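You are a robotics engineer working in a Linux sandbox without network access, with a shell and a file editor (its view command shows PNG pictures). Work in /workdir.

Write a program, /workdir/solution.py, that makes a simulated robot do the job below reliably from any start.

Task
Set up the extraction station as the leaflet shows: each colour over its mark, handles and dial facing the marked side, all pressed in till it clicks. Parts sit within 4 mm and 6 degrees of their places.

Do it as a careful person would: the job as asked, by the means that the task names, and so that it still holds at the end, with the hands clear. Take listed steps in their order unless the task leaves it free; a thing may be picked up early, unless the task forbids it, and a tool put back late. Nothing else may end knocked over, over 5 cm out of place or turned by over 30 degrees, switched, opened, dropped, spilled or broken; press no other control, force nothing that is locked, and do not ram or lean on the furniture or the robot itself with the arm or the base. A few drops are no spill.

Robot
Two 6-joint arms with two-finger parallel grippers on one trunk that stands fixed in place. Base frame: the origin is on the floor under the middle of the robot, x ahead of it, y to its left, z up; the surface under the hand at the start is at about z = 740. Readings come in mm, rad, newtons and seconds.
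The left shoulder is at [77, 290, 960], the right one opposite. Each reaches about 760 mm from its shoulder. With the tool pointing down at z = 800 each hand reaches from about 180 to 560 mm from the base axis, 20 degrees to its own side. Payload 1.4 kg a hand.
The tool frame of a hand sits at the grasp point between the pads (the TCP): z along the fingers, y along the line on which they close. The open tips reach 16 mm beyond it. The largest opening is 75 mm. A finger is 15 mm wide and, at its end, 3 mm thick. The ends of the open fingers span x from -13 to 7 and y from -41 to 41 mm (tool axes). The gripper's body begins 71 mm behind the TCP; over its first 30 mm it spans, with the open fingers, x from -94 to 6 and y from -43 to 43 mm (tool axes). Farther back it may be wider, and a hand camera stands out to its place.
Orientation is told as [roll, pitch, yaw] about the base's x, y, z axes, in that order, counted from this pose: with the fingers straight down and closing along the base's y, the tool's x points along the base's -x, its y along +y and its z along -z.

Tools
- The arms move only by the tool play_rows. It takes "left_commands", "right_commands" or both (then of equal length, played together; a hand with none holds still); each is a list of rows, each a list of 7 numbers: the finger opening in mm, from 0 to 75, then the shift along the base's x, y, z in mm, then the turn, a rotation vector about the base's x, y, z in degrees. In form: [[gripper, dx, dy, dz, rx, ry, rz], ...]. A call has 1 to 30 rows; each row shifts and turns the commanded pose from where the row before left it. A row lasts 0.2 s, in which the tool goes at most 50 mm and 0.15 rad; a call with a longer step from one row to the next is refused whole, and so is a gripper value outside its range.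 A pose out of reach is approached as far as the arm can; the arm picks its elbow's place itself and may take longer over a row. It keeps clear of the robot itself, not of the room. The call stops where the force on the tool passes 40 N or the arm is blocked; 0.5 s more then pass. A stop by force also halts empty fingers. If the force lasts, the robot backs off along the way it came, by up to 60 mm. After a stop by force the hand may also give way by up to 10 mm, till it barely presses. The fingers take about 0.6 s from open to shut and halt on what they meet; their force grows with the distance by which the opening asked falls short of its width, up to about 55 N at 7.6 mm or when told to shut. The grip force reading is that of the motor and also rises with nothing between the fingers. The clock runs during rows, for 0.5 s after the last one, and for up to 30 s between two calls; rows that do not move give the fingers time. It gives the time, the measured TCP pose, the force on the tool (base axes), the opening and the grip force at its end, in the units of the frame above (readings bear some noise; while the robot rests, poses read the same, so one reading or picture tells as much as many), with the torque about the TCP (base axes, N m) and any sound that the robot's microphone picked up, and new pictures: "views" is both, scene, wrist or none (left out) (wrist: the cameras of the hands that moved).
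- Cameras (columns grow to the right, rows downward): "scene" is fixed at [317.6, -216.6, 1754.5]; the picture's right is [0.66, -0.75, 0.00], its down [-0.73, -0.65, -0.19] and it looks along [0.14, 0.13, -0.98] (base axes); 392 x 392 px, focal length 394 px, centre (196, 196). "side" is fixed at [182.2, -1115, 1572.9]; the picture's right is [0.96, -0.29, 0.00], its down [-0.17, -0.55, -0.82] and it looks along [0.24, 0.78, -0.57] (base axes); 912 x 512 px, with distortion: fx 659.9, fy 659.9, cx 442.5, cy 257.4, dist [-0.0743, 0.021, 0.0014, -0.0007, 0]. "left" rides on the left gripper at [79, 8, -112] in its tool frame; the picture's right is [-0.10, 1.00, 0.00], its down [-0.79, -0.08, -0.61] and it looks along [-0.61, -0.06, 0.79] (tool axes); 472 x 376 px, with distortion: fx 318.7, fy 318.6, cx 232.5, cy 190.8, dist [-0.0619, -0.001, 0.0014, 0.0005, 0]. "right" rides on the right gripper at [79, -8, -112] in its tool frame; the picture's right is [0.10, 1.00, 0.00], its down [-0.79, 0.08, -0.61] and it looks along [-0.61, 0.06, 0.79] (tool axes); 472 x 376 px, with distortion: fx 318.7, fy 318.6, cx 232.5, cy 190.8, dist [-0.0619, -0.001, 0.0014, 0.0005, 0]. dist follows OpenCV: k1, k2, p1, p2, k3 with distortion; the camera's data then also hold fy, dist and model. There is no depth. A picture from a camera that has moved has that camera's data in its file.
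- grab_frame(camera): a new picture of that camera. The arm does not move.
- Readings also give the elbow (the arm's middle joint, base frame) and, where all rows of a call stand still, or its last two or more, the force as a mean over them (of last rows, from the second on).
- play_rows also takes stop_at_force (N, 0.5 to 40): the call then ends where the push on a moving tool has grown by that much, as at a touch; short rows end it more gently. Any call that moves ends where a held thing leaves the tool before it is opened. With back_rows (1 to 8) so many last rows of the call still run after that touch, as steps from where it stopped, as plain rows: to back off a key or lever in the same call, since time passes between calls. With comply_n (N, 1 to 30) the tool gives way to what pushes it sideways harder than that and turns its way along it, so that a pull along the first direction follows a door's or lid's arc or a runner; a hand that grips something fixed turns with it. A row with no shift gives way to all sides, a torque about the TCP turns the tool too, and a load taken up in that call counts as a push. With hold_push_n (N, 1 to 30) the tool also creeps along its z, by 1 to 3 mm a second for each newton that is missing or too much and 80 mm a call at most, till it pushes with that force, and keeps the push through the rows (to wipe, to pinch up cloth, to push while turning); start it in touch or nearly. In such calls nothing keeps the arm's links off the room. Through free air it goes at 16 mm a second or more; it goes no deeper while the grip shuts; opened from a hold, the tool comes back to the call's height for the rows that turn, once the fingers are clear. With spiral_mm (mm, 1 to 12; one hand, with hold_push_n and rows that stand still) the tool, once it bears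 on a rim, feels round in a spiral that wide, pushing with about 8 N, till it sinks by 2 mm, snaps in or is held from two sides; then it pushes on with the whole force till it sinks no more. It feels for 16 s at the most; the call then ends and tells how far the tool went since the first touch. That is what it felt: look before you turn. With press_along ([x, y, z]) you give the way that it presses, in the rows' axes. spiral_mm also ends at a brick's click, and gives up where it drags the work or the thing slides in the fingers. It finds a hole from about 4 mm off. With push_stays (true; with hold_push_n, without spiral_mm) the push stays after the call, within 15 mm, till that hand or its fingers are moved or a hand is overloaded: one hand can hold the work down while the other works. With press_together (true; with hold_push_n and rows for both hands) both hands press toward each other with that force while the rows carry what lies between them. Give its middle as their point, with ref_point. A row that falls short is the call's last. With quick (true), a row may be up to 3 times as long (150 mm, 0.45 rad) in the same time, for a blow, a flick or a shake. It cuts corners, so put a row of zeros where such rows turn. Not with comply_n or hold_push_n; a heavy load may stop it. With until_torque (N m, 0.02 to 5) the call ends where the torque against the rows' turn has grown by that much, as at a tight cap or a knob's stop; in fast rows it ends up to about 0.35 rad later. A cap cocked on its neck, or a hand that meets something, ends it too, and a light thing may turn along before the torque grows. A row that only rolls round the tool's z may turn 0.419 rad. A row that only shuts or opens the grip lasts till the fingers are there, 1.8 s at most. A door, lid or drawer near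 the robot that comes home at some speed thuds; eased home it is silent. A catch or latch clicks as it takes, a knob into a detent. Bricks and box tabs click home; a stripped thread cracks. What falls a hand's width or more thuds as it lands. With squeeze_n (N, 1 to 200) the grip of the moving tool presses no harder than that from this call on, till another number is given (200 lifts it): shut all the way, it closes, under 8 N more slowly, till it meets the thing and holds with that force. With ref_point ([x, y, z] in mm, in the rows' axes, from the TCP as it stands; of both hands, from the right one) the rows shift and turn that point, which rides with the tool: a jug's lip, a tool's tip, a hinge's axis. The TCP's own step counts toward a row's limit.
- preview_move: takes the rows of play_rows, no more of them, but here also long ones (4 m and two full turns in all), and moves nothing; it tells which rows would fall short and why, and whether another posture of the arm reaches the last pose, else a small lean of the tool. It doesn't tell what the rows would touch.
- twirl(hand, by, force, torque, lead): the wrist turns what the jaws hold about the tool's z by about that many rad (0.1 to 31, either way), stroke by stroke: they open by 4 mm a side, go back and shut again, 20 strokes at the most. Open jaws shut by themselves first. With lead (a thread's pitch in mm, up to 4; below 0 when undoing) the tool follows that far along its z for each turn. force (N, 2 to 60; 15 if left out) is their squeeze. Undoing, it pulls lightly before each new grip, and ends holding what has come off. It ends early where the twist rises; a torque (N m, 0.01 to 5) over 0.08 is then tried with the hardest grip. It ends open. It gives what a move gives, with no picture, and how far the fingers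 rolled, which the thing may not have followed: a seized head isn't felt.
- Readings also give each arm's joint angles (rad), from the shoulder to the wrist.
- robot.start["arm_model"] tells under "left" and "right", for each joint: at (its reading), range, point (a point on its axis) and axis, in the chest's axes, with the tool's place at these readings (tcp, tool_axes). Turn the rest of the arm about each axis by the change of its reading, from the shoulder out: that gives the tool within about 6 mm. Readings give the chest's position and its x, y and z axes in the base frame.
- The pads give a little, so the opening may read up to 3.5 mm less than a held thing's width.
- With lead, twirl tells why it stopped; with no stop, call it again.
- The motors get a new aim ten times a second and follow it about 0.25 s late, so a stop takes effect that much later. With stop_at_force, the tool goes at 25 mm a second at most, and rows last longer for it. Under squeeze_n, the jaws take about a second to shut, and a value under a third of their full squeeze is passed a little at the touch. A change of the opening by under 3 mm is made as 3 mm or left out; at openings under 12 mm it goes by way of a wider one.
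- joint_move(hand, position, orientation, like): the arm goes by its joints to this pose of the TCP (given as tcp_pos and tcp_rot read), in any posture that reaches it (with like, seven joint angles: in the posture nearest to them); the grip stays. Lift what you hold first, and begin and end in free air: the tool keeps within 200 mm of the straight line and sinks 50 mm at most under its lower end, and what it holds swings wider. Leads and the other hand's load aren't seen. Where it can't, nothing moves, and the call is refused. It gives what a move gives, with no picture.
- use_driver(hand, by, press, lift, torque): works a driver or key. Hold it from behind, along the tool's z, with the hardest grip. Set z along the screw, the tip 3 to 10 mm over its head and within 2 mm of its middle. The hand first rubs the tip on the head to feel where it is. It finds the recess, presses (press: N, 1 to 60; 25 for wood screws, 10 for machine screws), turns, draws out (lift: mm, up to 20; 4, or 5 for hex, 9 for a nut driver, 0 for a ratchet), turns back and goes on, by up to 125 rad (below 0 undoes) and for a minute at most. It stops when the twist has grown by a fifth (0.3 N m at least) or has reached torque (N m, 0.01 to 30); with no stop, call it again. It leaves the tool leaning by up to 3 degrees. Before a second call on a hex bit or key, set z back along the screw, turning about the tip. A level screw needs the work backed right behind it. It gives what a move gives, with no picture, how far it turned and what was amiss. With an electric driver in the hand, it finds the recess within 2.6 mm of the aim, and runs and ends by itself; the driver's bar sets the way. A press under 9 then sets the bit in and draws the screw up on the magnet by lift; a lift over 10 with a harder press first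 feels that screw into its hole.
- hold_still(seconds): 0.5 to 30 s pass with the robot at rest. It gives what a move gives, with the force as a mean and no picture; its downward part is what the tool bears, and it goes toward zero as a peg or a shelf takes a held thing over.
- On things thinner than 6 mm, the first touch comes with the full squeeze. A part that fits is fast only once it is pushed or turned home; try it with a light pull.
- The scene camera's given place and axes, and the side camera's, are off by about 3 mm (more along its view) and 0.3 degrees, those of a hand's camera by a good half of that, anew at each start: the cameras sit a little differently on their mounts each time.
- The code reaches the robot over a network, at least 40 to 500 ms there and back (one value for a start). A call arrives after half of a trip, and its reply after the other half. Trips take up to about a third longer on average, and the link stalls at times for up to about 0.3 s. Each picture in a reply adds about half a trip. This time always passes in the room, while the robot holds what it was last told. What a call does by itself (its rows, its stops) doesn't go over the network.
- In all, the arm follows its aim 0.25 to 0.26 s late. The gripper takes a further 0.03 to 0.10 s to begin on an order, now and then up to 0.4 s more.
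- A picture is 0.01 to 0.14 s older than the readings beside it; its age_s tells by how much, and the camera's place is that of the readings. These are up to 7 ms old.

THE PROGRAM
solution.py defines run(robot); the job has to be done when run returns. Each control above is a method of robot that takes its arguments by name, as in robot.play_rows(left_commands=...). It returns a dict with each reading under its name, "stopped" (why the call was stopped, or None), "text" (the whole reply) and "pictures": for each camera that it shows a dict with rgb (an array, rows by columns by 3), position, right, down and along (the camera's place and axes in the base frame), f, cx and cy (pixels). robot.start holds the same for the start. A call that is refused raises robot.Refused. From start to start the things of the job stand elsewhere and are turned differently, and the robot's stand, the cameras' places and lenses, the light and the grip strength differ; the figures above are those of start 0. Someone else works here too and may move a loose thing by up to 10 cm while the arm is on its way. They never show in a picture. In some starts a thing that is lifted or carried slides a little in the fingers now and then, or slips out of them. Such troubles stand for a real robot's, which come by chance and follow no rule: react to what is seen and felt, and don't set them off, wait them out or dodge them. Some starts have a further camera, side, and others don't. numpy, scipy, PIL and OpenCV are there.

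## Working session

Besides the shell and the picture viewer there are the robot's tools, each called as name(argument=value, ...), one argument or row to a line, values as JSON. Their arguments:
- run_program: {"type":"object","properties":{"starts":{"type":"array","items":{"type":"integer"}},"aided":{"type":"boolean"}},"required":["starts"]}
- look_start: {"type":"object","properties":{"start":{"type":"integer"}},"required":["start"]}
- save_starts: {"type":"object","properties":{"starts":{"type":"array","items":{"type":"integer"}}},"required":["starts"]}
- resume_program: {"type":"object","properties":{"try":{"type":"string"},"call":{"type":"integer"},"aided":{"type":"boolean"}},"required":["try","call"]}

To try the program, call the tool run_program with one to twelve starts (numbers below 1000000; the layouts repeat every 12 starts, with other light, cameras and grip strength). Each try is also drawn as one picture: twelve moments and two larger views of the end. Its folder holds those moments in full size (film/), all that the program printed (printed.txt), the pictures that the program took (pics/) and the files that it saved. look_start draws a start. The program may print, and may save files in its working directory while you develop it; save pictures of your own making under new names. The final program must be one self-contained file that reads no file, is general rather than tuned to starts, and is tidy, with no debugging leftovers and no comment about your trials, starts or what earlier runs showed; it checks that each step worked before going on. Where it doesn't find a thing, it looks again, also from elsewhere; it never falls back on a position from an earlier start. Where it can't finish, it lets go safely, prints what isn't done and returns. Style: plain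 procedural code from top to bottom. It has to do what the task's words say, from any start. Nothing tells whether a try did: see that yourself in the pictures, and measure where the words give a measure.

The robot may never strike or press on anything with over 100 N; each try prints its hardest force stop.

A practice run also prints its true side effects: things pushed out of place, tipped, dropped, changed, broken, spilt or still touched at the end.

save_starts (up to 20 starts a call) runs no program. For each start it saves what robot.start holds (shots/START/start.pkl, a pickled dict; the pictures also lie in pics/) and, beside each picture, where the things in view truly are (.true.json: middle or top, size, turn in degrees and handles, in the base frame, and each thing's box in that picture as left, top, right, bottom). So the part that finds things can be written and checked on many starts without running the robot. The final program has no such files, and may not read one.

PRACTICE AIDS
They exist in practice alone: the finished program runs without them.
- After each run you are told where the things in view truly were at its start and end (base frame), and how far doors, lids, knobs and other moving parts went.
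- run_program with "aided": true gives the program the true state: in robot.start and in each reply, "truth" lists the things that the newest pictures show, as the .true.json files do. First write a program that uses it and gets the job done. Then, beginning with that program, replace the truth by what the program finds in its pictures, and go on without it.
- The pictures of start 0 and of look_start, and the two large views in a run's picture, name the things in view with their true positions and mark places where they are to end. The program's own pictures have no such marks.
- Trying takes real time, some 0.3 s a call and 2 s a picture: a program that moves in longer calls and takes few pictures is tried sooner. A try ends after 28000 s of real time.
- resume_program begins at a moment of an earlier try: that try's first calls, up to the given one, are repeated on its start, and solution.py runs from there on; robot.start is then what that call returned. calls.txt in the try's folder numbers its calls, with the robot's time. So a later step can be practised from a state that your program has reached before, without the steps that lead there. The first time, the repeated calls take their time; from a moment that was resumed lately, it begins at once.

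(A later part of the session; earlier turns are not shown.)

run_program(
  starts=[28,29,30,31,32,33,34,35,36,37,38,39],
  aided=true,
)

```text
start 28: the program ran to its end; ended at 2257 s after 1278 calls; force stops 0; side effects: none; picture: runs/028_start28/film.png
truly, at the start (base frame, mm): vacuum tank middle [538.0, -139.0, 786.0], turned -92.0 degrees; collecting rack middle [374.0, -381.0, 780.0], turned -122.0 degrees; tank top middle [583.0, -374.0, 758.0], turned -78.0 degrees; red fraction tube middle [560.0, 89.0, 789.0], turned -82.0 degrees; yellow fraction tube middle [566.0, 45.0, 789.0], turned -82.0 degrees; blue fraction tube middle [554.0, 132.0, 789.0], turned -82.0 degrees; vacuum gauge middle [603.0, 95.0, 788.0], turned -82.0 degrees; red stopcock middle [474.0, 33.0, 775.0], turned -82.0 degrees; red sorbent cartridge middle [522.0, 39.0, 777.0], turned -82.0 degrees; yellow stopcock middle [462.0, 120.0, 775.0], turned -82.0 degrees; yellow sorbent cartridge middle [516.0, 83.0, 777.0], turned -82.0 degrees; blue stopcock middle [468.0, 77.0, 775.0], turned -82.0 degrees; blue sorbent cartridge middle [510.0, 127.0, 777.0], turned -82.0 degrees; stator middle [430.0, 297.0, 751.0], turned -90.0 degrees; stator ring middle [488.0, 635.0, 753.0], turned -90.0 degrees; knurled ring nut middle [440.0, 219.0, 765.0], turned -90.0 degrees
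truly, at the end (base frame, mm): vacuum tank middle [390.0, -122.0, 786.0], turned -161.0 degrees; collecting rack middle [397.0, -120.0, 786.0], turned -161.0 degrees; tank top middle [399.0, -120.0, 838.0], turned -161.0 degrees; red fraction tube middle [442.0, -104.0, 787.0], turned -161.0 degrees; yellow fraction tube middle [397.0, -120.0, 787.0], turned -162.0 degrees; blue fraction tube middle [352.0, -135.0, 787.0], turned -160.0 degrees; vacuum gauge middle [341.0, 173.0, 748.0], turned 164.0 degrees; red stopcock middle [443.0, -101.0, 867.0], turned -161.0 degrees; red sorbent cartridge middle [444.0, -105.0, 909.0], turned -162.0 degrees; yellow stopcock middle [397.0, -116.0, 867.0], turned -162.0 degrees; yellow sorbent cartridge middle [399.0, -120.0, 909.0], turned -161.0 degrees; blue stopcock middle [352.0, -131.0, 867.0], turned -162.0 degrees; blue sorbent cartridge middle [353.0, -135.0, 909.0], turned -162.0 degrees; knurled ring nut middle [440.0, 219.0, 765.0], turned -90.0 degrees; trap column middle [508.0, 270.0, 747.0], turned -90.0 degrees; cartridge stand middle [537.0, 88.0, 753.0], turned -84.0 degrees
Trouble with the gauge: the hand does not get over the tank.
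Trouble in backing off: the hand does not get over the stand.
Trouble with the gauge: the hand does not get over the tank.
Trouble in backing off: the hand does not get over the stand.
Trouble with the gauge: the hand does not get over the tank.
Trouble in backing off: the hand does not get over the stand.
Trouble with the gauge: the hand does not get over the tank.
Trouble in backing off: the hand does not get over the stand.
Not done: gauge.

start 29: the program ran to its end; ended at 508 s after 320 calls; force stops 0; side effects: none; picture: runs/028_start29/film.png
truly, at the start (base frame, mm): vacuum tank middle [571.0, -95.0, 786.0], turned -110.0 degrees; collecting rack middle [385.0, -264.0, 780.0], turned -64.0 degrees; tank top middle [606.0, -342.0, 758.0], turned -86.0 degrees; red fraction tube middle [478.0, 137.0, 789.0], turned -88.0 degrees; yellow fraction tube middle [480.0, 93.0, 789.0], turned -88.0 degrees; blue fraction tube middle [477.0, 181.0, 789.0], turned -88.0 degrees; vacuum gauge middle [522.0, 138.0, 788.0], turned -88.0 degrees; red stopcock middle [387.0, 91.0, 775.0], turned -88.0 degrees; red sorbent cartridge middle [436.0, 92.0, 777.0], turned -88.0 degrees; yellow stopcock middle [385.0, 179.0, 775.0], turned -88.0 degrees; yellow sorbent cartridge middle [434.0, 136.0, 777.0], turned -88.0 degrees; blue stopcock middle [386.0, 135.0, 775.0], turned -88.0 degrees; blue sorbent cartridge middle [433.0, 180.0, 777.0], turned -88.0 degrees; knurled ring nut middle [440.0, 269.0, 765.0], turned -90.0 degrees; cartridge stand middle [456.0, 137.0, 753.0], turned -88.0 degrees; stator middle [430.0, 347.0, 751.0], turned -90.0 degrees
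truly, at the end (base frame, mm): vacuum tank middle [393.0, -102.0, 786.0], turned -161.0 degrees; collecting rack middle [401.0, -100.0, 786.0], turned -161.0 degrees; tank top middle [402.0, -99.0, 838.0], turned -161.0 degrees; red fraction tube middle [446.0, -85.0, 787.0], turned -160.0 degrees; yellow fraction tube middle [401.0, -101.0, 787.0], turned -161.0 degrees; blue fraction tube middle [356.0, -117.0, 787.0], turned -161.0 degrees; vacuum gauge middle [294.0, -136.0, 814.0], turned -161.0 degrees; red stopcock middle [446.0, -80.0, 867.0], turned -161.0 degrees; red sorbent cartridge middle [448.0, -84.0, 909.0], turned -167.0 degrees; yellow stopcock middle [401.0, -95.0, 867.0], turned -160.0 degrees; yellow sorbent cartridge middle [402.0, -99.0, 909.0], turned -159.0 degrees; blue stopcock middle [355.0, -111.0, 867.0], turned -161.0 degrees; blue sorbent cartridge middle [357.0, -115.0, 909.0], turned -163.0 degrees; knurled ring nut middle [440.0, 269.0, 765.0], turned -90.0 degrees; cartridge stand middle [456.0, 142.0, 753.0], turned -91.0 degrees; stator middle [430.0, 347.0, 751.0], turned -90.0 degrees
The station is set up.

start 30: the program ran to its end; ended at 515 s after 318 calls; force stops 0; side effects: none; picture: runs/028_start30/film.png
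truly, at the start (base frame, mm): vacuum tank middle [583.0, -127.0, 786.0], turned -89.0 degrees; collecting rack middle [456.0, -295.0, 780.0], turned -112.0 degrees; tank top middle [715.0, -328.0, 758.0], turned -100.0 degrees; red fraction tube middle [521.0, 85.0, 789.0], turned -98.0 degrees; yellow fraction tube middle [515.0, 41.0, 789.0], turned -98.0 degrees; blue fraction tube middle [527.0, 128.0, 789.0], turned -98.0 degrees; vacuum gauge middle [564.0, 79.0, 788.0], turned -98.0 degrees; red stopcock middle [423.0, 54.0, 775.0], turned -98.0 degrees; red sorbent cartridge middle [471.0, 47.0, 777.0], turned -98.0 degrees; yellow stopcock middle [435.0, 141.0, 775.0], turned -98.0 degrees; yellow sorbent cartridge middle [477.0, 91.0, 777.0], turned -98.0 degrees; blue stopcock middle [429.0, 97.0, 775.0], turned -98.0 degrees; blue sorbent cartridge middle [483.0, 134.0, 777.0], turned -98.0 degrees; cartridge stand middle [499.0, 88.0, 753.0], turned -98.0 degrees; knurled ring nut middle [540.0, 219.0, 765.0], turned -90.0 degrees; stator middle [530.0, 297.0, 751.0], turned -90.0 degrees
truly, at the end (base frame, mm): vacuum tank middle [393.0, -92.0, 786.0], turned -157.0 degrees; collecting rack middle [401.0, -89.0, 786.0], turned -157.0 degrees; tank top middle [402.0, -89.0, 838.0], turned -157.0 degrees; red fraction tube middle [446.0, -70.0, 787.0], turned -157.0 degrees; yellow fraction tube middle [401.0, -89.0, 787.0], turned -158.0 degrees; blue fraction tube middle [357.0, -108.0, 787.0], turned -157.0 degrees; vacuum gauge middle [297.0, -134.0, 814.0], turned -157.0 degrees; red stopcock middle [444.0, -66.0, 867.0], turned -156.0 degrees; red sorbent cartridge middle [446.0, -70.0, 909.0], turned -160.0 degrees; yellow stopcock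 middle [400.0, -85.0, 867.0], turned -157.0 degrees; yellow sorbent cartridge middle [402.0, -89.0, 909.0], turned -156.0 degrees; blue stopcock middle [356.0, -104.0, 867.0], turned -156.0 degrees; blue sorbent cartridge middle [358.0, -108.0, 909.0], turned -157.0 degrees; cartridge stand middle [499.0, 91.0, 753.0], turned -98.0 degrees; knurled ring nut middle [540.0, 219.0, 765.0], turned -90.0 degrees; stator middle [530.0, 297.0, 751.0], turned -90.0 degrees
The station is set up.

start 31: the program ran to its end; ended at 546 s after 331 calls; force stops 0; side effects: none; picture: runs/028_start31/film.png
truly, at the start (base frame, mm): vacuum tank middle [509.0, -116.0, 786.0], turned -91.0 degrees; collecting rack middle [410.0, -381.0, 780.0], turned -79.0 degrees; tank top middle [568.0, -390.0, 758.0], turned -91.0 degrees; red fraction tube middle [563.0, 100.0, 789.0], turned -92.0 degrees; yellow fraction tube middle [561.0, 56.0, 789.0], turned -92.0 degrees; blue fraction tube middle [564.0, 144.0, 789.0], turned -92.0 degrees; vacuum gauge middle [607.0, 98.0, 788.0], turned -92.0 degrees; red stopcock middle [469.0, 59.0, 775.0], turned -92.0 degrees; red sorbent cartridge middle [517.0, 57.0, 777.0], turned -92.0 degrees; yellow stopcock middle [472.0, 147.0, 775.0], turned -92.0 degrees; yellow sorbent cartridge middle [519.0, 101.0, 777.0], turned -92.0 degrees; blue stopcock middle [470.0, 103.0, 775.0], turned -92.0 degrees; blue sorbent cartridge middle [521.0, 145.0, 777.0], turned -92.0 degrees; stator middle [430.0, 297.0, 751.0], turned -90.0 degrees; stator ring middle [488.0, 635.0, 753.0], turned -90.0 degrees; knurled ring nut middle [440.0, 219.0, 765.0], turned -90.0 degrees
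truly, at the end (base frame, mm): vacuum tank middle [397.0, -110.0, 786.0], turned -157.0 degrees; collecting rack middle [404.0, -109.0, 786.0], turned -157.0 degrees; tank top middle [405.0, -107.0, 838.0], turned -157.0 degrees; red fraction tube middle [448.0, -90.0, 787.0], turned -157.0 degrees; yellow fraction tube middle [404.0, -109.0, 787.0], turned -156.0 degrees; blue fraction tube middle [359.0, -128.0, 787.0], turned -157.0 degrees; vacuum gauge middle [300.0, -151.0, 814.0], turned -157.0 degrees; red stopcock middle [448.0, -84.0, 867.0], turned -156.0 degrees; red sorbent cartridge middle [450.0, -88.0, 909.0], turned -156.0 degrees; yellow stopcock middle [404.0, -103.0, 867.0], turned -156.0 degrees; yellow sorbent cartridge middle [405.0, -107.0, 909.0], turned -157.0 degrees; blue stopcock middle [359.0, -121.0, 867.0], turned -156.0 degrees; blue sorbent cartridge middle [361.0, -126.0, 909.0], turned -157.0 degrees; knurled ring nut middle [440.0, 219.0, 765.0], turned -90.0 degrees; stator middle [430.0, 297.0, 751.0], turned -90.0 degrees; trap column middle [508.0, 270.0, 747.0], turned -90.0 degrees
The station is set up.

start 32: the program ran to its end; ended at 482 s after 307 calls; force stops 0; side effects: none; picture: runs/028_start32/film.png
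truly, at the start (base frame, mm): vacuum tank middle [575.0, -135.0, 786.0], turned -66.0 degrees; collecting rack middle [429.0, -352.0, 780.0], turned -89.0 degrees; tank top middle [648.0, -390.0, 758.0], turned -78.0 degrees; red fraction tube middle [504.0, 84.0, 789.0], turned -104.0 degrees; yellow fraction tube middle [493.0, 42.0, 789.0], turned -104.0 degrees; blue fraction tube middle [515.0, 127.0, 789.0], turned -104.0 degrees; vacuum gauge middle [547.0, 73.0, 788.0], turned -104.0 degrees; red stopcock middle [404.0, 65.0, 775.0], turned -104.0 degrees; red sorbent cartridge middle [451.0, 53.0, 777.0], turned -104.0 degrees; yellow stopcock middle [426.0, 150.0, 775.0], turned -104.0 degrees; yellow sorbent cartridge middle [462.0, 95.0, 777.0], turned -104.0 degrees; blue stopcock middle [415.0, 107.0, 775.0], turned -104.0 degrees; blue sorbent cartridge middle [473.0, 138.0, 777.0], turned -104.0 degrees; knurled ring nut middle [490.0, 219.0, 765.0], turned -90.0 degrees; cartridge stand middle [483.0, 90.0, 753.0], turned -104.0 degrees; stator middle [480.0, 297.0, 751.0], turned -90.0 degrees
truly, at the end (base frame, mm): vacuum tank middle [391.0, -100.0, 786.0], turned -159.0 degrees; collecting rack middle [398.0, -97.0, 786.0], turned -159.0 degrees; tank top middle [400.0, -97.0, 838.0], turned -159.0 degrees; red fraction tube middle [442.0, -79.0, 787.0], turned -158.0 degrees; yellow fraction tube middle [398.0, -97.0, 787.0], turned -158.0 degrees; blue fraction tube middle [353.0, -114.0, 787.0], turned -159.0 degrees; vacuum gauge middle [294.0, -138.0, 814.0], turned -159.0 degrees; red stopcock middle [443.0, -76.0, 867.0], turned -158.0 degrees; red sorbent cartridge middle [445.0, -80.0, 909.0], turned -158.0 degrees; yellow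 stopcock middle [399.0, -93.0, 867.0], turned -158.0 degrees; yellow sorbent cartridge middle [400.0, -97.0, 909.0], turned -159.0 degrees; blue stopcock middle [354.0, -111.0, 867.0], turned -159.0 degrees; blue sorbent cartridge middle [356.0, -115.0, 909.0], turned -158.0 degrees; knurled ring nut middle [490.0, 219.0, 765.0], turned -90.0 degrees; cartridge stand middle [484.0, 92.0, 753.0], turned -105.0 degrees; stator middle [480.0, 297.0, 751.0], turned -90.0 degrees
The station is set up.

start 33: the program ran to its end; ended at 523 s after 307 calls; force stops 0; side effects: none; picture: runs/028_start33/film.png
truly, at the start (base frame, mm): vacuum tank middle [612.0, -122.0, 786.0], turned -124.0 degrees; collecting rack middle [432.0, -243.0, 780.0], turned -85.0 degrees; tank top middle [631.0, -380.0, 758.0], turned -102.0 degrees; red fraction tube middle [538.0, 98.0, 789.0], turned -84.0 degrees; yellow fraction tube middle [543.0, 54.0, 789.0], turned -84.0 degrees; blue fraction tube middle [534.0, 142.0, 789.0], turned -84.0 degrees; vacuum gauge middle [582.0, 103.0, 788.0], turned -84.0 degrees; red stopcock middle [451.0, 44.0, 775.0], turned -84.0 degrees; red sorbent cartridge middle [499.0, 50.0, 777.0], turned -84.0 degrees; yellow stopcock middle [442.0, 132.0, 775.0], turned -84.0 degrees; yellow sorbent cartridge middle [494.0, 93.0, 777.0], turned -84.0 degrees; blue stopcock middle [446.0, 88.0, 775.0], turned -84.0 degrees; blue sorbent cartridge middle [490.0, 137.0, 777.0], turned -84.0 degrees; knurled ring nut middle [490.0, 219.0, 765.0], turned -90.0 degrees; cartridge stand middle [516.0, 96.0, 753.0], turned -84.0 degrees; stator middle [480.0, 297.0, 751.0], turned -90.0 degrees
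truly, at the end (base frame, mm): vacuum tank middle [393.0, -91.0, 786.0], turned -152.0 degrees; collecting rack middle [399.0, -88.0, 786.0], turned -152.0 degrees; tank top middle [402.0, -88.0, 838.0], turned -152.0 degrees; red fraction tube middle [442.0, -65.0, 787.0], turned -151.0 degrees; yellow fraction tube middle [400.0, -88.0, 787.0], turned -153.0 degrees; blue fraction tube middle [357.0, -111.0, 787.0], turned -153.0 degrees; vacuum gauge middle [301.0, -141.0, 814.0], turned -152.0 degrees; red stopcock middle [442.0, -61.0, 867.0], turned -151.0 degrees; red sorbent cartridge middle [444.0, -65.0, 909.0], turned -150.0 degrees; yellow stopcock middle [400.0, -84.0, 867.0], turned -153.0 degrees; yellow sorbent cartridge middle [402.0, -88.0, 909.0], turned -151.0 degrees; blue stopcock middle [357.0, -107.0, 867.0], turned -151.0 degrees; blue sorbent cartridge middle [360.0, -110.0, 909.0], turned -151.0 degrees; knurled ring nut middle [490.0, 219.0, 765.0], turned -90.0 degrees; stator middle [480.0, 297.0, 751.0], turned -90.0 degrees; cartridge stand middle [516.0, 101.0, 753.0], turned -86.0 degrees
The station is set up.

start 34: the program ran to its end; ended at 525 s after 315 calls; force stops 0; side effects: none; picture: runs/028_start34/film.png
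truly, at the start (base frame, mm): vacuum tank middle [548.0, -126.0, 786.0], turned -75.0 degrees; collecting rack middle [417.0, -358.0, 780.0], turned -57.0 degrees; tank top middle [612.0, -374.0, 758.0], turned -91.0 degrees; red fraction tube middle [541.0, 93.0, 789.0], turned -87.0 degrees; yellow fraction tube middle [543.0, 49.0, 789.0], turned -87.0 degrees; blue fraction tube middle [539.0, 136.0, 789.0], turned -87.0 degrees; vacuum gauge middle [585.0, 94.0, 788.0], turned -87.0 degrees; red stopcock middle [451.0, 45.0, 775.0], turned -87.0 degrees; red sorbent cartridge middle [499.0, 47.0, 777.0], turned -87.0 degrees; yellow stopcock middle [447.0, 132.0, 775.0], turned -87.0 degrees; yellow sorbent cartridge middle [497.0, 91.0, 777.0], turned -87.0 degrees; blue stopcock middle [449.0, 88.0, 775.0], turned -87.0 degrees; blue sorbent cartridge middle [495.0, 135.0, 777.0], turned -87.0 degrees; knurled ring nut middle [490.0, 219.0, 765.0], turned -90.0 degrees; cartridge stand middle [519.0, 92.0, 753.0], turned -87.0 degrees; stator middle [480.0, 297.0, 751.0], turned -90.0 degrees
truly, at the end (base frame, mm): vacuum tank middle [384.0, -89.0, 786.0], turned -159.0 degrees; collecting rack middle [393.0, -85.0, 786.0], turned -159.0 degrees; tank top middle [393.0, -87.0, 838.0], turned -159.0 degrees; red fraction tube middle [437.0, -68.0, 787.0], turned -159.0 degrees; yellow fraction tube middle [393.0, -85.0, 787.0], turned -160.0 degrees; blue fraction tube middle [347.0, -102.0, 787.0], turned -159.0 degrees; vacuum gauge middle [286.0, -126.0, 814.0], turned -160.0 degrees; red stopcock middle [437.0, -66.0, 867.0], turned -158.0 degrees; red sorbent cartridge middle [438.0, -70.0, 909.0], turned -158.0 degrees; yellow stopcock middle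 [392.0, -82.0, 867.0], turned -159.0 degrees; yellow sorbent cartridge middle [393.0, -87.0, 909.0], turned -158.0 degrees; blue stopcock middle [347.0, -99.0, 867.0], turned -158.0 degrees; blue sorbent cartridge middle [348.0, -103.0, 909.0], turned -158.0 degrees; knurled ring nut middle [490.0, 219.0, 765.0], turned -90.0 degrees; stator middle [480.0, 297.0, 751.0], turned -90.0 degrees; cartridge stand middle [519.0, 98.0, 753.0], turned -90.0 degrees
Trouble with the top: the right hand fell short.
The station is set up.

start 35: the program ran to its end; ended at 626 s after 389 calls; force stops 0; side effects: none; picture: runs/028_start35/film.png
truly, at the start (base frame, mm): vacuum tank middle [532.0, -132.0, 786.0], turned -71.0 degrees; collecting rack middle [364.0, -269.0, 780.0], turned -106.0 degrees; tank top middle [572.0, -376.0, 758.0], turned -91.0 degrees; red fraction tube middle [532.0, 96.0, 789.0], turned -89.0 degrees; yellow fraction tube middle [533.0, 52.0, 789.0], turned -89.0 degrees; blue fraction tube middle [531.0, 140.0, 789.0], turned -89.0 degrees; vacuum gauge middle [576.0, 97.0, 788.0], turned -89.0 degrees; red stopcock middle [440.0, 50.0, 775.0], turned -89.0 degrees; red sorbent cartridge middle [489.0, 51.0, 777.0], turned -89.0 degrees; yellow stopcock middle [438.0, 138.0, 775.0], turned -89.0 degrees; yellow sorbent cartridge middle [488.0, 95.0, 777.0], turned -89.0 degrees; blue stopcock middle [439.0, 94.0, 775.0], turned -89.0 degrees; blue sorbent cartridge middle [487.0, 139.0, 777.0], turned -89.0 degrees; knurled ring nut middle [440.0, 219.0, 765.0], turned -90.0 degrees; stator middle [430.0, 297.0, 751.0], turned -90.0 degrees; cartridge stand middle [510.0, 95.0, 753.0], turned -89.0 degrees
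truly, at the end (base frame, mm): vacuum tank middle [396.0, -93.0, 786.0], turned -158.0 degrees; collecting rack middle [403.0, -92.0, 786.0], turned -158.0 degrees; tank top middle [405.0, -91.0, 838.0], turned -158.0 degrees; red fraction tube middle [448.0, -74.0, 787.0], turned -159.0 degrees; yellow fraction tube middle [403.0, -92.0, 787.0], turned -159.0 degrees; blue fraction tube middle [359.0, -109.0, 787.0], turned -158.0 degrees; vacuum gauge middle [298.0, -132.0, 814.0], turned -160.0 degrees; red stopcock middle [448.0, -69.0, 867.0], turned -157.0 degrees; red sorbent cartridge middle [449.0, -73.0, 909.0], turned -159.0 degrees; yellow stopcock middle [403.0, -87.0, 867.0], turned -158.0 degrees; yellow sorbent cartridge middle [405.0, -91.0, 909.0], turned -160.0 degrees; blue stopcock middle [359.0, -104.0, 867.0], turned -159.0 degrees; blue sorbent cartridge middle [360.0, -109.0, 909.0], turned -159.0 degrees; knurled ring nut middle [440.0, 219.0, 765.0], turned -90.0 degrees; cartridge stand middle [509.0, 97.0, 753.0], turned -89.0 degrees; trap column middle [508.0, 270.0, 747.0], turned -90.0 degrees
Trouble with the rack: the right hand fell short.
Trouble in backing off: the right hand fell short.
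Trouble with the rack: the hand does not get over the tank.
The station is set up.

start 36: the program ran to its end; ended at 475 s after 306 calls; force stops 0; side effects: none; picture: runs/028_start36/film.png
truly, at the start (base frame, mm): vacuum tank middle [514.0, -146.0, 786.0], turned -114.0 degrees; collecting rack middle [426.0, -401.0, 780.0], turned -84.0 degrees; tank top middle [576.0, -376.0, 758.0], turned -93.0 degrees; red fraction tube middle [546.0, 90.0, 789.0], turned -96.0 degrees; yellow fraction tube middle [541.0, 46.0, 789.0], turned -96.0 degrees; blue fraction tube middle [551.0, 133.0, 789.0], turned -96.0 degrees; vacuum gauge middle [589.0, 85.0, 788.0], turned -96.0 degrees; red stopcock middle [449.0, 56.0, 775.0], turned -96.0 degrees; red sorbent cartridge middle [497.0, 51.0, 777.0], turned -96.0 degrees; yellow stopcock middle [459.0, 144.0, 775.0], turned -96.0 degrees; yellow sorbent cartridge middle [502.0, 95.0, 777.0], turned -96.0 degrees; blue stopcock middle [454.0, 100.0, 775.0], turned -96.0 degrees; blue sorbent cartridge middle [507.0, 138.0, 777.0], turned -96.0 degrees; knurled ring nut middle [440.0, 219.0, 765.0], turned -90.0 degrees; stator middle [430.0, 297.0, 751.0], turned -90.0 degrees; trap column middle [508.0, 270.0, 747.0], turned -90.0 degrees
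truly, at the end (base frame, mm): vacuum tank middle [388.0, -96.0, 786.0], turned -155.0 degrees; collecting rack middle [395.0, -94.0, 786.0], turned -155.0 degrees; tank top middle [397.0, -93.0, 838.0], turned -155.0 degrees; red fraction tube middle [439.0, -74.0, 787.0], turned -155.0 degrees; yellow fraction tube middle [395.0, -95.0, 787.0], turned -158.0 degrees; blue fraction tube middle [351.0, -115.0, 787.0], turned -154.0 degrees; vacuum gauge middle [294.0, -140.0, 814.0], turned -156.0 degrees; red stopcock middle [439.0, -69.0, 867.0], turned -154.0 degrees; red sorbent cartridge middle [441.0, -73.0, 909.0], turned -156.0 degrees; yellow stopcock middle [395.0, -89.0, 867.0], turned -155.0 degrees; yellow sorbent cartridge middle [397.0, -93.0, 909.0], turned -154.0 degrees; blue stopcock middle [352.0, -109.0, 867.0], turned -155.0 degrees; blue sorbent cartridge middle [354.0, -113.0, 909.0], turned -156.0 degrees; knurled ring nut middle [440.0, 219.0, 765.0], turned -90.0 degrees; trap column middle [508.0, 270.0, 747.0], turned -90.0 degrees; cartridge stand middle [524.0, 96.0, 753.0], turned -99.0 degrees
The station is set up.

start 37: the program ran to its end; ended at 676 s after 340 calls; force stops 0; side effects: none; picture: runs/028_start37/film.png
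truly, at the start (base frame, mm): vacuum tank middle [544.0, -114.0, 786.0], turned -80.0 degrees; collecting rack middle [384.0, -359.0, 780.0], turned -78.0 degrees; tank top middle [678.0, -353.0, 758.0], turned -80.0 degrees; red fraction tube middle [486.0, 99.0, 789.0], turned -92.0 degrees; yellow fraction tube middle [484.0, 55.0, 789.0], turned -92.0 degrees; blue fraction tube middle [487.0, 143.0, 789.0], turned -92.0 degrees; vacuum gauge middle [529.0, 97.0, 788.0], turned -92.0 degrees; red stopcock middle [391.0, 58.0, 775.0], turned -92.0 degrees; red sorbent cartridge middle [440.0, 56.0, 777.0], turned -92.0 degrees; yellow stopcock middle [395.0, 146.0, 775.0], turned -92.0 degrees; yellow sorbent cartridge middle [442.0, 100.0, 777.0], turned -92.0 degrees; blue stopcock middle [393.0, 102.0, 775.0], turned -92.0 degrees; blue sorbent cartridge middle [443.0, 144.0, 777.0], turned -92.0 degrees; knurled ring nut middle [440.0, 219.0, 765.0], turned -90.0 degrees; cartridge stand middle [464.0, 99.0, 753.0], turned -92.0 degrees; stator middle [430.0, 297.0, 751.0], turned -90.0 degrees
truly, at the end (base frame, mm): vacuum tank middle [387.0, -107.0, 786.0], turned -160.0 degrees; collecting rack middle [393.0, -105.0, 786.0], turned -160.0 degrees; tank top middle [396.0, -104.0, 838.0], turned -160.0 degrees; red fraction tube middle [439.0, -88.0, 787.0], turned -162.0 degrees; yellow fraction tube middle [394.0, -105.0, 787.0], turned -162.0 degrees; blue fraction tube middle [348.0, -122.0, 787.0], turned -159.0 degrees; vacuum gauge middle [288.0, -142.0, 814.0], turned -159.0 degrees; red stopcock middle [439.0, -84.0, 867.0], turned -159.0 degrees; red sorbent cartridge middle [441.0, -88.0, 909.0], turned -159.0 degrees; yellow stopcock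 middle [394.0, -100.0, 867.0], turned -159.0 degrees; yellow sorbent cartridge middle [396.0, -104.0, 909.0], turned -162.0 degrees; blue stopcock middle [349.0, -116.0, 867.0], turned -159.0 degrees; blue sorbent cartridge middle [351.0, -121.0, 909.0], turned -159.0 degrees; knurled ring nut middle [440.0, 219.0, 765.0], turned -90.0 degrees; stator middle [430.0, 297.0, 751.0], turned -90.0 degrees; cartridge stand middle [463.0, 102.0, 753.0], turned -93.0 degrees
The station is set up.

start 38: the program ran to its end; ended at 103 s after 81 calls; force stops 0; side effects: none; picture: runs/028_start38/film.png
truly, at the start (base frame, mm): vacuum tank middle [593.0, -121.0, 786.0], turned -111.0 degrees; collecting rack middle [462.0, -369.0, 780.0], turned -65.0 degrees; tank top middle [674.0, -367.0, 758.0], turned -90.0 degrees; red fraction tube middle [495.0, 103.0, 789.0], turned -84.0 degrees; yellow fraction tube middle [500.0, 59.0, 789.0], turned -84.0 degrees; blue fraction tube middle [491.0, 147.0, 789.0], turned -84.0 degrees; vacuum gauge middle [539.0, 107.0, 788.0], turned -84.0 degrees; red stopcock middle [408.0, 50.0, 775.0], turned -84.0 degrees; red sorbent cartridge middle [456.0, 55.0, 777.0], turned -84.0 degrees; yellow stopcock middle [399.0, 137.0, 775.0], turned -84.0 degrees; yellow sorbent cartridge middle [451.0, 98.0, 777.0], turned -84.0 degrees; blue stopcock middle [403.0, 93.0, 775.0], turned -84.0 degrees; blue sorbent cartridge middle [447.0, 142.0, 777.0], turned -84.0 degrees; knurled ring nut middle [490.0, 219.0, 765.0], turned -90.0 degrees; cartridge stand middle [473.0, 101.0, 753.0], turned -84.0 degrees; stator middle [480.0, 297.0, 751.0], turned -90.0 degrees
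truly, at the end (base frame, mm): vacuum tank middle [391.0, -93.0, 786.0], turned -145.0 degrees; collecting rack middle [462.0, -369.0, 780.0], turned -65.0 degrees; tank top middle [674.0, -367.0, 758.0], turned -90.0 degrees; red fraction tube middle [495.0, 103.0, 789.0], turned -84.0 degrees; yellow fraction tube middle [500.0, 59.0, 789.0], turned -84.0 degrees; blue fraction tube middle [491.0, 147.0, 789.0], turned -84.0 degrees; vacuum gauge middle [539.0, 107.0, 788.0], turned -84.0 degrees; red stopcock middle [408.0, 50.0, 775.0], turned -84.0 degrees; red sorbent cartridge middle [456.0, 55.0, 777.0], turned -84.0 degrees; yellow stopcock middle [399.0, 137.0, 775.0], turned -84.0 degrees; yellow sorbent cartridge middle [451.0, 98.0, 777.0], turned -84.0 degrees; blue stopcock middle [403.0, 93.0, 775.0], turned -84.0 degrees; blue sorbent cartridge middle [447.0, 142.0, 777.0], turned -84.0 degrees; knurled ring nut middle [490.0, 219.0, 765.0], turned -90.0 degrees; cartridge stand middle [473.0, 101.0, 753.0], turned -84.0 degrees; stator middle [480.0, 297.0, 751.0], turned -90.0 degrees
Trouble with the rack: the right hand fell short.
Trouble in backing off: the right hand fell short.
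Trouble with the rack: the hand does not get over the tank.
Trouble in backing off: the right hand fell short.
Trouble with the rack: the hand does not get over the tank.
Trouble in backing off: the right hand fell short.
Trouble with the rack: the hand does not get over the tank.
Trouble in backing off: the right hand fell short.
Not done: rack, blue tube, yellow tube, red tube, top, blue stopcock, yellow stopcock, red stopcock, blue cartridge, yellow cartridge, red cartridge, gauge.

start 39: the program ran to its end; ended at 558 s after 318 calls; force stops 0; side effects: none; picture: runs/028_start39/film.png
truly, at the start (base frame, mm): vacuum tank middle [528.0, -139.0, 786.0], turned -70.0 degrees; collecting rack middle [438.0, -379.0, 780.0], turned -95.0 degrees; tank top middle [628.0, -372.0, 758.0], turned -76.0 degrees; red fraction tube middle [515.0, 99.0, 789.0], turned -85.0 degrees; yellow fraction tube middle [519.0, 55.0, 789.0], turned -85.0 degrees; blue fraction tube middle [511.0, 143.0, 789.0], turned -85.0 degrees; vacuum gauge middle [559.0, 103.0, 788.0], turned -85.0 degrees; red stopcock middle [427.0, 47.0, 775.0], turned -85.0 degrees; red sorbent cartridge middle [475.0, 51.0, 777.0], turned -85.0 degrees; yellow stopcock middle [419.0, 135.0, 775.0], turned -85.0 degrees; yellow sorbent cartridge middle [471.0, 95.0, 777.0], turned -85.0 degrees; blue stopcock middle [423.0, 91.0, 775.0], turned -85.0 degrees; blue sorbent cartridge middle [467.0, 139.0, 777.0], turned -85.0 degrees; knurled ring nut middle [440.0, 219.0, 765.0], turned -90.0 degrees; stator middle [430.0, 297.0, 751.0], turned -90.0 degrees; cartridge stand middle [493.0, 97.0, 753.0], turned -85.0 degrees
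truly, at the end (base frame, mm): vacuum tank middle [384.0, -90.0, 786.0], turned -156.0 degrees; collecting rack middle [391.0, -87.0, 786.0], turned -157.0 degrees; tank top middle [393.0, -87.0, 838.0], turned -156.0 degrees; red fraction tube middle [435.0, -68.0, 787.0], turned -156.0 degrees; yellow fraction tube middle [391.0, -88.0, 787.0], turned -157.0 degrees; blue fraction tube middle [347.0, -107.0, 787.0], turned -156.0 degrees; vacuum gauge middle [289.0, -132.0, 814.0], turned -156.0 degrees; red stopcock middle [436.0, -64.0, 867.0], turned -157.0 degrees; red sorbent cartridge middle [437.0, -68.0, 909.0], turned -157.0 degrees; yellow stopcock middle [392.0, -83.0, 867.0], turned -156.0 degrees; yellow sorbent cartridge middle [393.0, -87.0, 909.0], turned -158.0 degrees; blue stopcock middle [348.0, -102.0, 867.0], turned -156.0 degrees; blue sorbent cartridge middle [350.0, -106.0, 909.0], turned -155.0 degrees; knurled ring nut middle [440.0, 219.0, 765.0], turned -90.0 degrees; stator middle [430.0, 297.0, 751.0], turned -90.0 degrees; cartridge stand middle [492.0, 103.0, 753.0], turned -86.0 degrees
The station is set up.
```

```bash
cd /workdir
sed -n 1,90p runs/028_start38/dbg.txt | cut -c1-260
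```

```text
[3 3s]   see #0 stand [458.5 113.3 730. ] rpy [ -4.    2.6 -87.1] 0.81 560
[3 3s] tube [(np.float32(1.4185498), (2, 1, 0)), (np.float32(3.0), (2, 0, 1))]
[3 3s] stopcock [(np.float32(1.4354331), (0, 2, 1)), (np.float32(3.0), (1, 2, 0))]
[3 3s] cartridge [(np.float32(1.4244748), (2, 0, 1)), (np.float32(3.0), (2, 1, 0))]
[3 3s]   see #1 rack [ 471.  -375.6  737.2] rpy [  0.8  -2.2 -64.3] 0.83 244
[3 3s]   see #2 tank [ 592.7 -109.2  731.4] rpy [  -1.4   -0.2 -109.6] 0.84 92
[3 3s]   no top in #3
[4 9s]   see #4 top [ 672.1 -360.9  742.6] rpy [  0.2   0.1 -88. ] 0.78 118
[6 14s]   see #5 tank [675.9 -54.9 740.8] rpy [  -0.    -0.2 -113.5] 0.83 109
[6 14s] approach tank pitch 20.00 off [73.2 59.8  3.6 -0.2  0.5 -3.7]
[7 18s]   see #6 tank [678.  -54.6 744.2] rpy [  -0.     0.4 -114. ] 0.89 87
[7 18s] approach tank pitch 50.00 off [ 2.7 -1.3  3.   0.6 -0.5 -0.9]
[8 21s] settle right [ 0.8 -1.1  1.1 -0.3 -0.2 -0.1] bias [ 0.6 -0.8  0.8 -0.2 -0.1 -0.1]
[9 23s]   at grasp [ 0.9 -1.   0.4]
[10 24s] grip tank 6.00 [([674.0, -67.0, 786.0], -114.0, 0)]
[10 24s] tank goal [405. -90.] lift 30
[11 30s]    ! None ['right hand out of reach, approached as far as the arm can: row 27 (row 27: joint 6 at its end (1 is at the shoulder); short by 6.0 mm and 0.017 rad)']
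Trouble with the rack: the right hand fell short.
[14 34s]    ! None ['right hand out of reach, approached as far as the arm can: row 5 (row 5: joint 6 at its end (1 is at the shoulder); short by 19.0 mm and 0.035 rad)']
Trouble in backing off: the right hand fell short.
[18 40s]   no tank in #7
[19 45s]   no tank in #8
[20 48s]   no tank in #9
[21 52s]   no tank in #10
[22 56s]   see #11 tank [385.9 -86.3 732.7] rpy [  -0.8   -0.9 -143.5] 0.53 126
[22 56s] approach tank pitch 50.00 off [  12.   230.9 -111.2  -31.6  -58.4  -49. ]
[23 60s]   see #12 tank [403.  -84.6 740.6] rpy [   0.4    1.5 -143.7] 0.88 178
[23 60s] approach tank pitch 10.00 off [ -5.  -14.5  -9.5  -3.3   2.   -0. ]
[24 62s]   see #13 tank [400.6 -87.8 738.6] rpy [   0.1   -0.1 -144. ] 0.87 173
[24 62s] approach tank pitch 10.00 off [ -7.9 -11.   -9.3  -3.1   2.2  -0. ]
[25 63s]   see #14 tank [400.3 -87.4 738.5] rpy [   0.1   -0.  -144. ] 0.88 175
[25 63s] approach tank pitch 10.00 off [-10.   -8.6  -9.2  -2.9   2.4   0.1]
[26 64s]   see #15 tank [399.1 -85.3 738.9] rpy [   0.1    0.1 -143.7] 0.88 175
[26 64s] approach tank pitch 10.00 off [-10.4  -8.6  -9.   -3.1   2.3   0.8]
[27 66s]   see #16 tank [399.1 -85.3 738.2] rpy [  -0.2   -0.  -143.6] 0.87 174
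[27 66s] approach tank pitch 10.00 off [ -8.3 -11.1  -9.5  -2.7   2.6   0.2]
Trouble with the rack: the hand does not get over the tank.
[28 68s]    ! None ['right hand out of reach, approached as far as the arm can: row 6 (row 6: joint 6 at its end (1 is at the shoulder); short by 11.0 mm and 0.122 rad)']
Trouble in backing off: the right hand fell short.
[32 73s]   see #17 tank [400.3 -87.1 738.1] rpy [  -0.2    0.  -143.9] 0.89 177
[32 73s] approach tank pitch 10.00 off [-13.7 -15.2 -15.1  -3.9   3.6   0. ]
[33 75s]   see #18 tank [400.7 -87.9 738.8] rpy [   0.1    0.  -144. ] 0.89 177
[33 75s] approach tank pitch 10.00 off [-15.  -13.  -13.   -4.1   3.6   0.2]
[34 76s]   see #19 tank [399.  -86.  738.5] rpy [  -0.    -0.  -143.7] 0.89 178
[34 76s] approach tank pitch 10.00 off [-13.4 -12.  -12.4  -3.8   3.2   0.3]
[35 78s]   see #20 tank [399.  -85.8 738.8] rpy [   0.2   -0.1 -143.7] 0.89 178
[35 78s] approach tank pitch 10.00 off [-10.2 -10.7 -10.6  -3.5   2.4   0.1]
[36 79s]   see #21 tank [399.3 -85.1 738.7] rpy [  -0.1    0.  -143.7] 0.87 173
[36 79s] approach tank pitch 10.00 off [ -9.8 -11.6 -10.5  -3.4   2.8   0.5]
[37 81s]   see #22 tank [399.4 -85.5 738.8] rpy [   0.     0.  -143.7] 0.88 175
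[37 81s] approach tank pitch 10.00 off [ -9.3 -11.5  -9.7  -3.1   2.7   0.2]
Trouble with the rack: the hand does not get over the tank.
[38 83s]    ! None ['right hand out of reach, approached as far as the arm can: row 6 (row 6: joint 6 at its end (1 is at the shoulder); short by 11.0 mm and 0.122 rad)']
Trouble in backing off: the right hand fell short.
[42 88s]   see #23 tank [400.  -86.5 738.6] rpy [  -0.1    0.1 -143.9] 0.87 172
[42 88s] approach tank pitch 10.00 off [-13.8 -15.1 -13.1  -3.8   3.4   0.1]
[43 90s]   see #24 tank [400.1 -87.6 738.5] rpy [  -0.1   -0.1 -144. ] 0.89 177
[43 90s] approach tank pitch 10.00 off [-12.8 -12.6 -11.8  -3.3   3.3   0.2]
[44 91s]   see #25 tank [400.1 -87.6 738.7] rpy [   0.1   -0.  -143.9] 0.88 176
[44 91s] approach tank pitch 10.00 off [-13.1 -11.9 -11.8  -3.5   3.2   0.2]
[45 92s]   see #26 tank [400.1 -87.4 738.8] rpy [   0.   -0. -144.] 0.88 175
[45 92s] approach tank pitch 10.00 off [-13.7 -11.  -11.8  -3.4   3.1   0.3]
[46 93s]   see #27 tank [399.2 -85.4 738.7] rpy [  -0.     0.  -143.7] 0.89 177
[46 93s] approach tank pitch 10.00 off [-13.1 -10.9 -11.7  -3.4   3.1   0.3]
[47 95s]   see #28 tank [399.  -85.4 738.7] rpy [  -0.2    0.1 -143.6] 0.88 174
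[47 95s] approach tank pitch 10.00 off [-12.2 -12.  -11.2  -3.2   3.1   0.1]
Trouble with the rack: the hand does not get over the tank.
[48 97s]    ! None ['right hand out of reach, approached as far as the arm can: row 7 (row 7: joint 6 at its end (1 is at the shoulder); short by 11.0 mm and 0.122 rad)']
Trouble in backing off: the right hand fell short.
Not done: rack, blue tube, yellow tube, red tube, top, blue stopcock, yellow stopcock, red stopcock, blue cartridge, yellow cartridge, red cartridge, gauge.
```

```bash
cd /workdir; awk '/===== red_cartridge/,0' runs/028_start28/dbg.txt | cut -c1-200 | head -70
```

```text
[221 531s] ===== red_cartridge calls so far 305
[222 536s]   see #84 stand [545.5  82.2 742.5] rpy [  2.9  -0.4 -81.1] 0.82 72
[222 536s] approach stand pitch 40.00 off [ 1.6 -2.1 -0.3  0.  -3.  -0. ]
[223 539s] settle left [-0.3  1.  -1.   0.  -0.3  0.5] bias [ 2.9  1.9  2.5 -0.2 -0.3  0.4]
[224 541s]   at grasp [0.9 0.4 1.3]
[225 542s] grip gauge 38.30 [([602.0, 97.0, 789.0], -83.0, 4)]
[225 542s]   see #85 stand [539.2  79.5 745.3] rpy [  0.   -0.7 -81.8] 0.63 81
[225 542s]   see #85 ('gauge', 3) [603.2  89.3 764. ] rpy [ -0.5  -3.  -81.8] 0.85 56
[225 542s]   held [ 0.2  0.7 -2.6  0.7  3.1  0.9] middle 0.30 -0.35
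[227 550s]   see #86 ('gauge', 3) [262.4 -96.  877.1] rpy [  -0.6   -0.1 -160.2] 0.92 60
[227 550s]    follow [ 0.4 -0.3  0.1  0.1 -0.7  0.2] 38.30 [([273.0, -88.0, 897.0], -162.0, 4)]
[227 550s]   see #86 tank [ 376.8 -127.   742.6] rpy [  -1.1   -4.1 -160. ] 0.59 337
[227 550s]   see #86 port [ 376.5 -126.9  742.5] rpy [  -1.1   -4.1 -160. ] 0.72 31
[228 558s]   see #87 ('gauge', 3) [ 258.4 -168.8  810.4] rpy [  -0.8    0.4 -159.8] 0.91 60
[228 558s]    follow [-0.1 -0.   0.  -0.   0.1  0. ] 38.60 [([269.0, -160.0, 828.0], -161.0, 0)]
[228 558s]   no tank in #87
[228 558s]   LOST SIGHT
[229 564s]   see #88 ('gauge', 3) [261.8 -92.4 874. ] rpy [  -1.2    0.8 -160. ] 0.88 58
[229 564s]    follow [-0.1 -0.1  0.  -0.1  0.2 -0.1] 38.30 [([269.0, -86.0, 893.0], -162.0, 1)]
[229 564s]   see #88 tank [ 393.1 -124.6  751.9] rpy [   0.7    0.2 -159.5] 0.71 309
[229 564s]   see #88 port [ 393.1 -124.7  751.9] rpy [   0.7    0.2 -159.5] 0.73 22
[230 567s]   see #89 ('gauge', 3) [ 260.2 -167.5  810. ] rpy [  -0.4    0.2 -159.1] 0.91 60
[230 567s]    follow [ 0.1  0.  -0.  -0.  -0.2  0.1] 38.30 [([272.0, -159.0, 829.0], -161.0, 1)]
[230 567s]   no tank in #89
[230 567s]   LOST SIGHT
[231 574s]   see #90 ('gauge', 3) [264.4 -94.4 877. ] rpy [  -0.4    0.6 -159.5] 0.89 58
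[231 574s]    follow [-0.2 -0.   0.   0.   0.2 -0.1] 38.30 [([272.0, -88.0, 896.0], -161.0, 1)]
[231 574s]   see #90 tank [ 391.5 -122.7  751. ] rpy [  -0.4   -0.1 -159.8] 0.74 336
[231 574s]   see #90 port [ 391.2 -122.1  750.9] rpy [  -0.4   -0.1 -159.8] 0.69 29
[232 578s]   see #91 ('gauge', 3) [ 260.2 -167.5  813. ] rpy [  -0.7    0.2 -159.3] 0.91 60
[232 578s]    follow [ 0.1  0.1  0.   0.1 -0.2  0.1] 38.30 [([270.0, -159.0, 831.0], -161.0, 0)]
[232 578s]   no tank in #91
[232 578s]   LOST SIGHT
[233 584s]   see #92 ('gauge', 3) [262.2 -90.5 874.8] rpy [  -1.2    0.3 -159.5] 0.91 59
[233 584s]    follow [ 0.1 -0.1 -0.  -0.1 -0.2 -0.1] 38.30 [([270.0, -84.0, 894.0], -161.0, 0)]
[233 584s]   see #92 tank [ 392.3 -123.9  751.1] rpy [   0.4    0.  -159.5] 0.73 332
[233 584s]   see #92 port [ 391.9 -124.2  751. ] rpy [   0.4    0.  -159.5] 0.97 29
[234 587s]   see #93 ('gauge', 3) [ 259.7 -167.   809.7] rpy [  -0.5   -0.3 -159.2] 0.98 65
[234 587s]    follow [ 0.4  0.1 -0.   0.  -0.6  0. ] 38.30 [([271.0, -157.0, 828.0], -161.0, 1)]
[234 587s]   no tank in #93
[234 587s]   LOST SIGHT
[235 593s]   see #94 ('gauge', 3) [261.  -91.7 873.4] rpy [  -0.9    1.1 -159.5] 0.92 60
[235 593s]    follow [-0.4 -0.1  0.  -0.   0.5  0. ] 38.30 [([268.0, -85.0, 892.0], -161.0, 1)]
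[235 593s]   see #94 tank [ 391.6 -123.1  750.7] rpy [  -0.1   -0.1 -159.6] 0.71 308
[235 593s]   see #94 port [ 391.4 -123.4  750.6] rpy [  -0.1   -0.1 -159.6] 0.90 28
[236 596s]   see #95 ('gauge', 3) [ 260.7 -166.9  809.1] rpy [  -0.5    0.5 -159.5] 0.91 60
[236 596s]    follow [-0.1  0.  -0.   0.   0.1 -0.1] 38.30 [([272.0, -158.0, 827.0], -161.0, 1)]
[236 596s]   no tank in #95
[236 596s]   LOST SIGHT
[237 603s]   see #96 ('gauge', 3) [265.1 -96.6 878.1] rpy [  -0.3    0.3 -159.6] 0.92 60
[237 603s]    follow [ 0.2 -0.1  0.  -0.1 -0.3  0.1] 38.30 [([272.0, -89.0, 896.0], -161.0, 0)]
[237 603s]   see #96 tank [ 391.7 -122.3  751.4] rpy [  -0.5   -0.  -159.7] 0.73 327
[237 603s]   see #96 port [ 391.6 -122.   751.4] rpy [  -0.5    0.  -159.7] 0.70 30
[238 606s]   see #97 ('gauge', 3) [ 261.1 -167.3  811.4] rpy [  -0.7    0.3 -159.4] 0.91 60
[238 606s]    follow [-0.2  0.1  0.   0.   0.2 -0. ] 38.30 [([271.0, -158.0, 829.0], -161.0, 0)]
[238 606s]   see #97 tank [ 385.2 -126.6  751.4] rpy [  -0.4   -1.  -159.9] 0.48 79
[238 606s]   see #97 port [ 385.1 -126.5  751.4] rpy [  -0.4   -1.  -159.9] 0.80 16
[238 606s]   hover off [19.8  2.7 -0.5 -0.6  1.  -0.5]
[239 614s] settle left [ 0.4 -3.7  6.  -0.7 -0.2 -0.3] bias [ 3.2 -0.6  6.8 -0.7 -0.4  0.2]
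[239 614s]   see #98 ('gauge', 3) [ 280.  -161.2  804.7] rpy [  -0.8    0.1 -159.6] 0.92 61
[239 614s]    follow [ 0. -0. -0. -0. -0.  0.] 38.30 [([291.0, -152.0, 823.0], -161.0, 2)]
[239 614s]   see #98 tank [ 387.5 -128.4  753.7] rpy [   0.8    0.4 -159.9] 0.48 64
[239 614s]   see #98 port [ 387.5 -128.4  753.7] rpy [   0.8    0.4 -159.9] 1.00 12
[239 614s]   hover off [-0.1 -4.6  5.4 -1.4 -0.8 -0.3]
[240 622s] settle left [ 1.3 -0.2  1.6 -0.   0.1  0.2] bias [ 4.1 -0.8  7.9 -0.7 -0.4  0.3]
[240 622s]   see #99 ('gauge', 3) [ 278.9 -166.1  808.3] rpy [  -0.1   -0.1 -160.1] 0.91 60
[240 622s]    follow [ 0.1  0.  -0.  -0.  -0.2  0. ] 38.30 [([289.0, -157.0, 826.0], -162.0, 1)]
[240 622s]   no tank in #99
[240 622s]   LOST SIGHT
[241 628s]   see #100 ('gauge', 3) [257.9 -97.9 882.2] rpy [  -0.1    0.2 -160. ] 0.90 59
```

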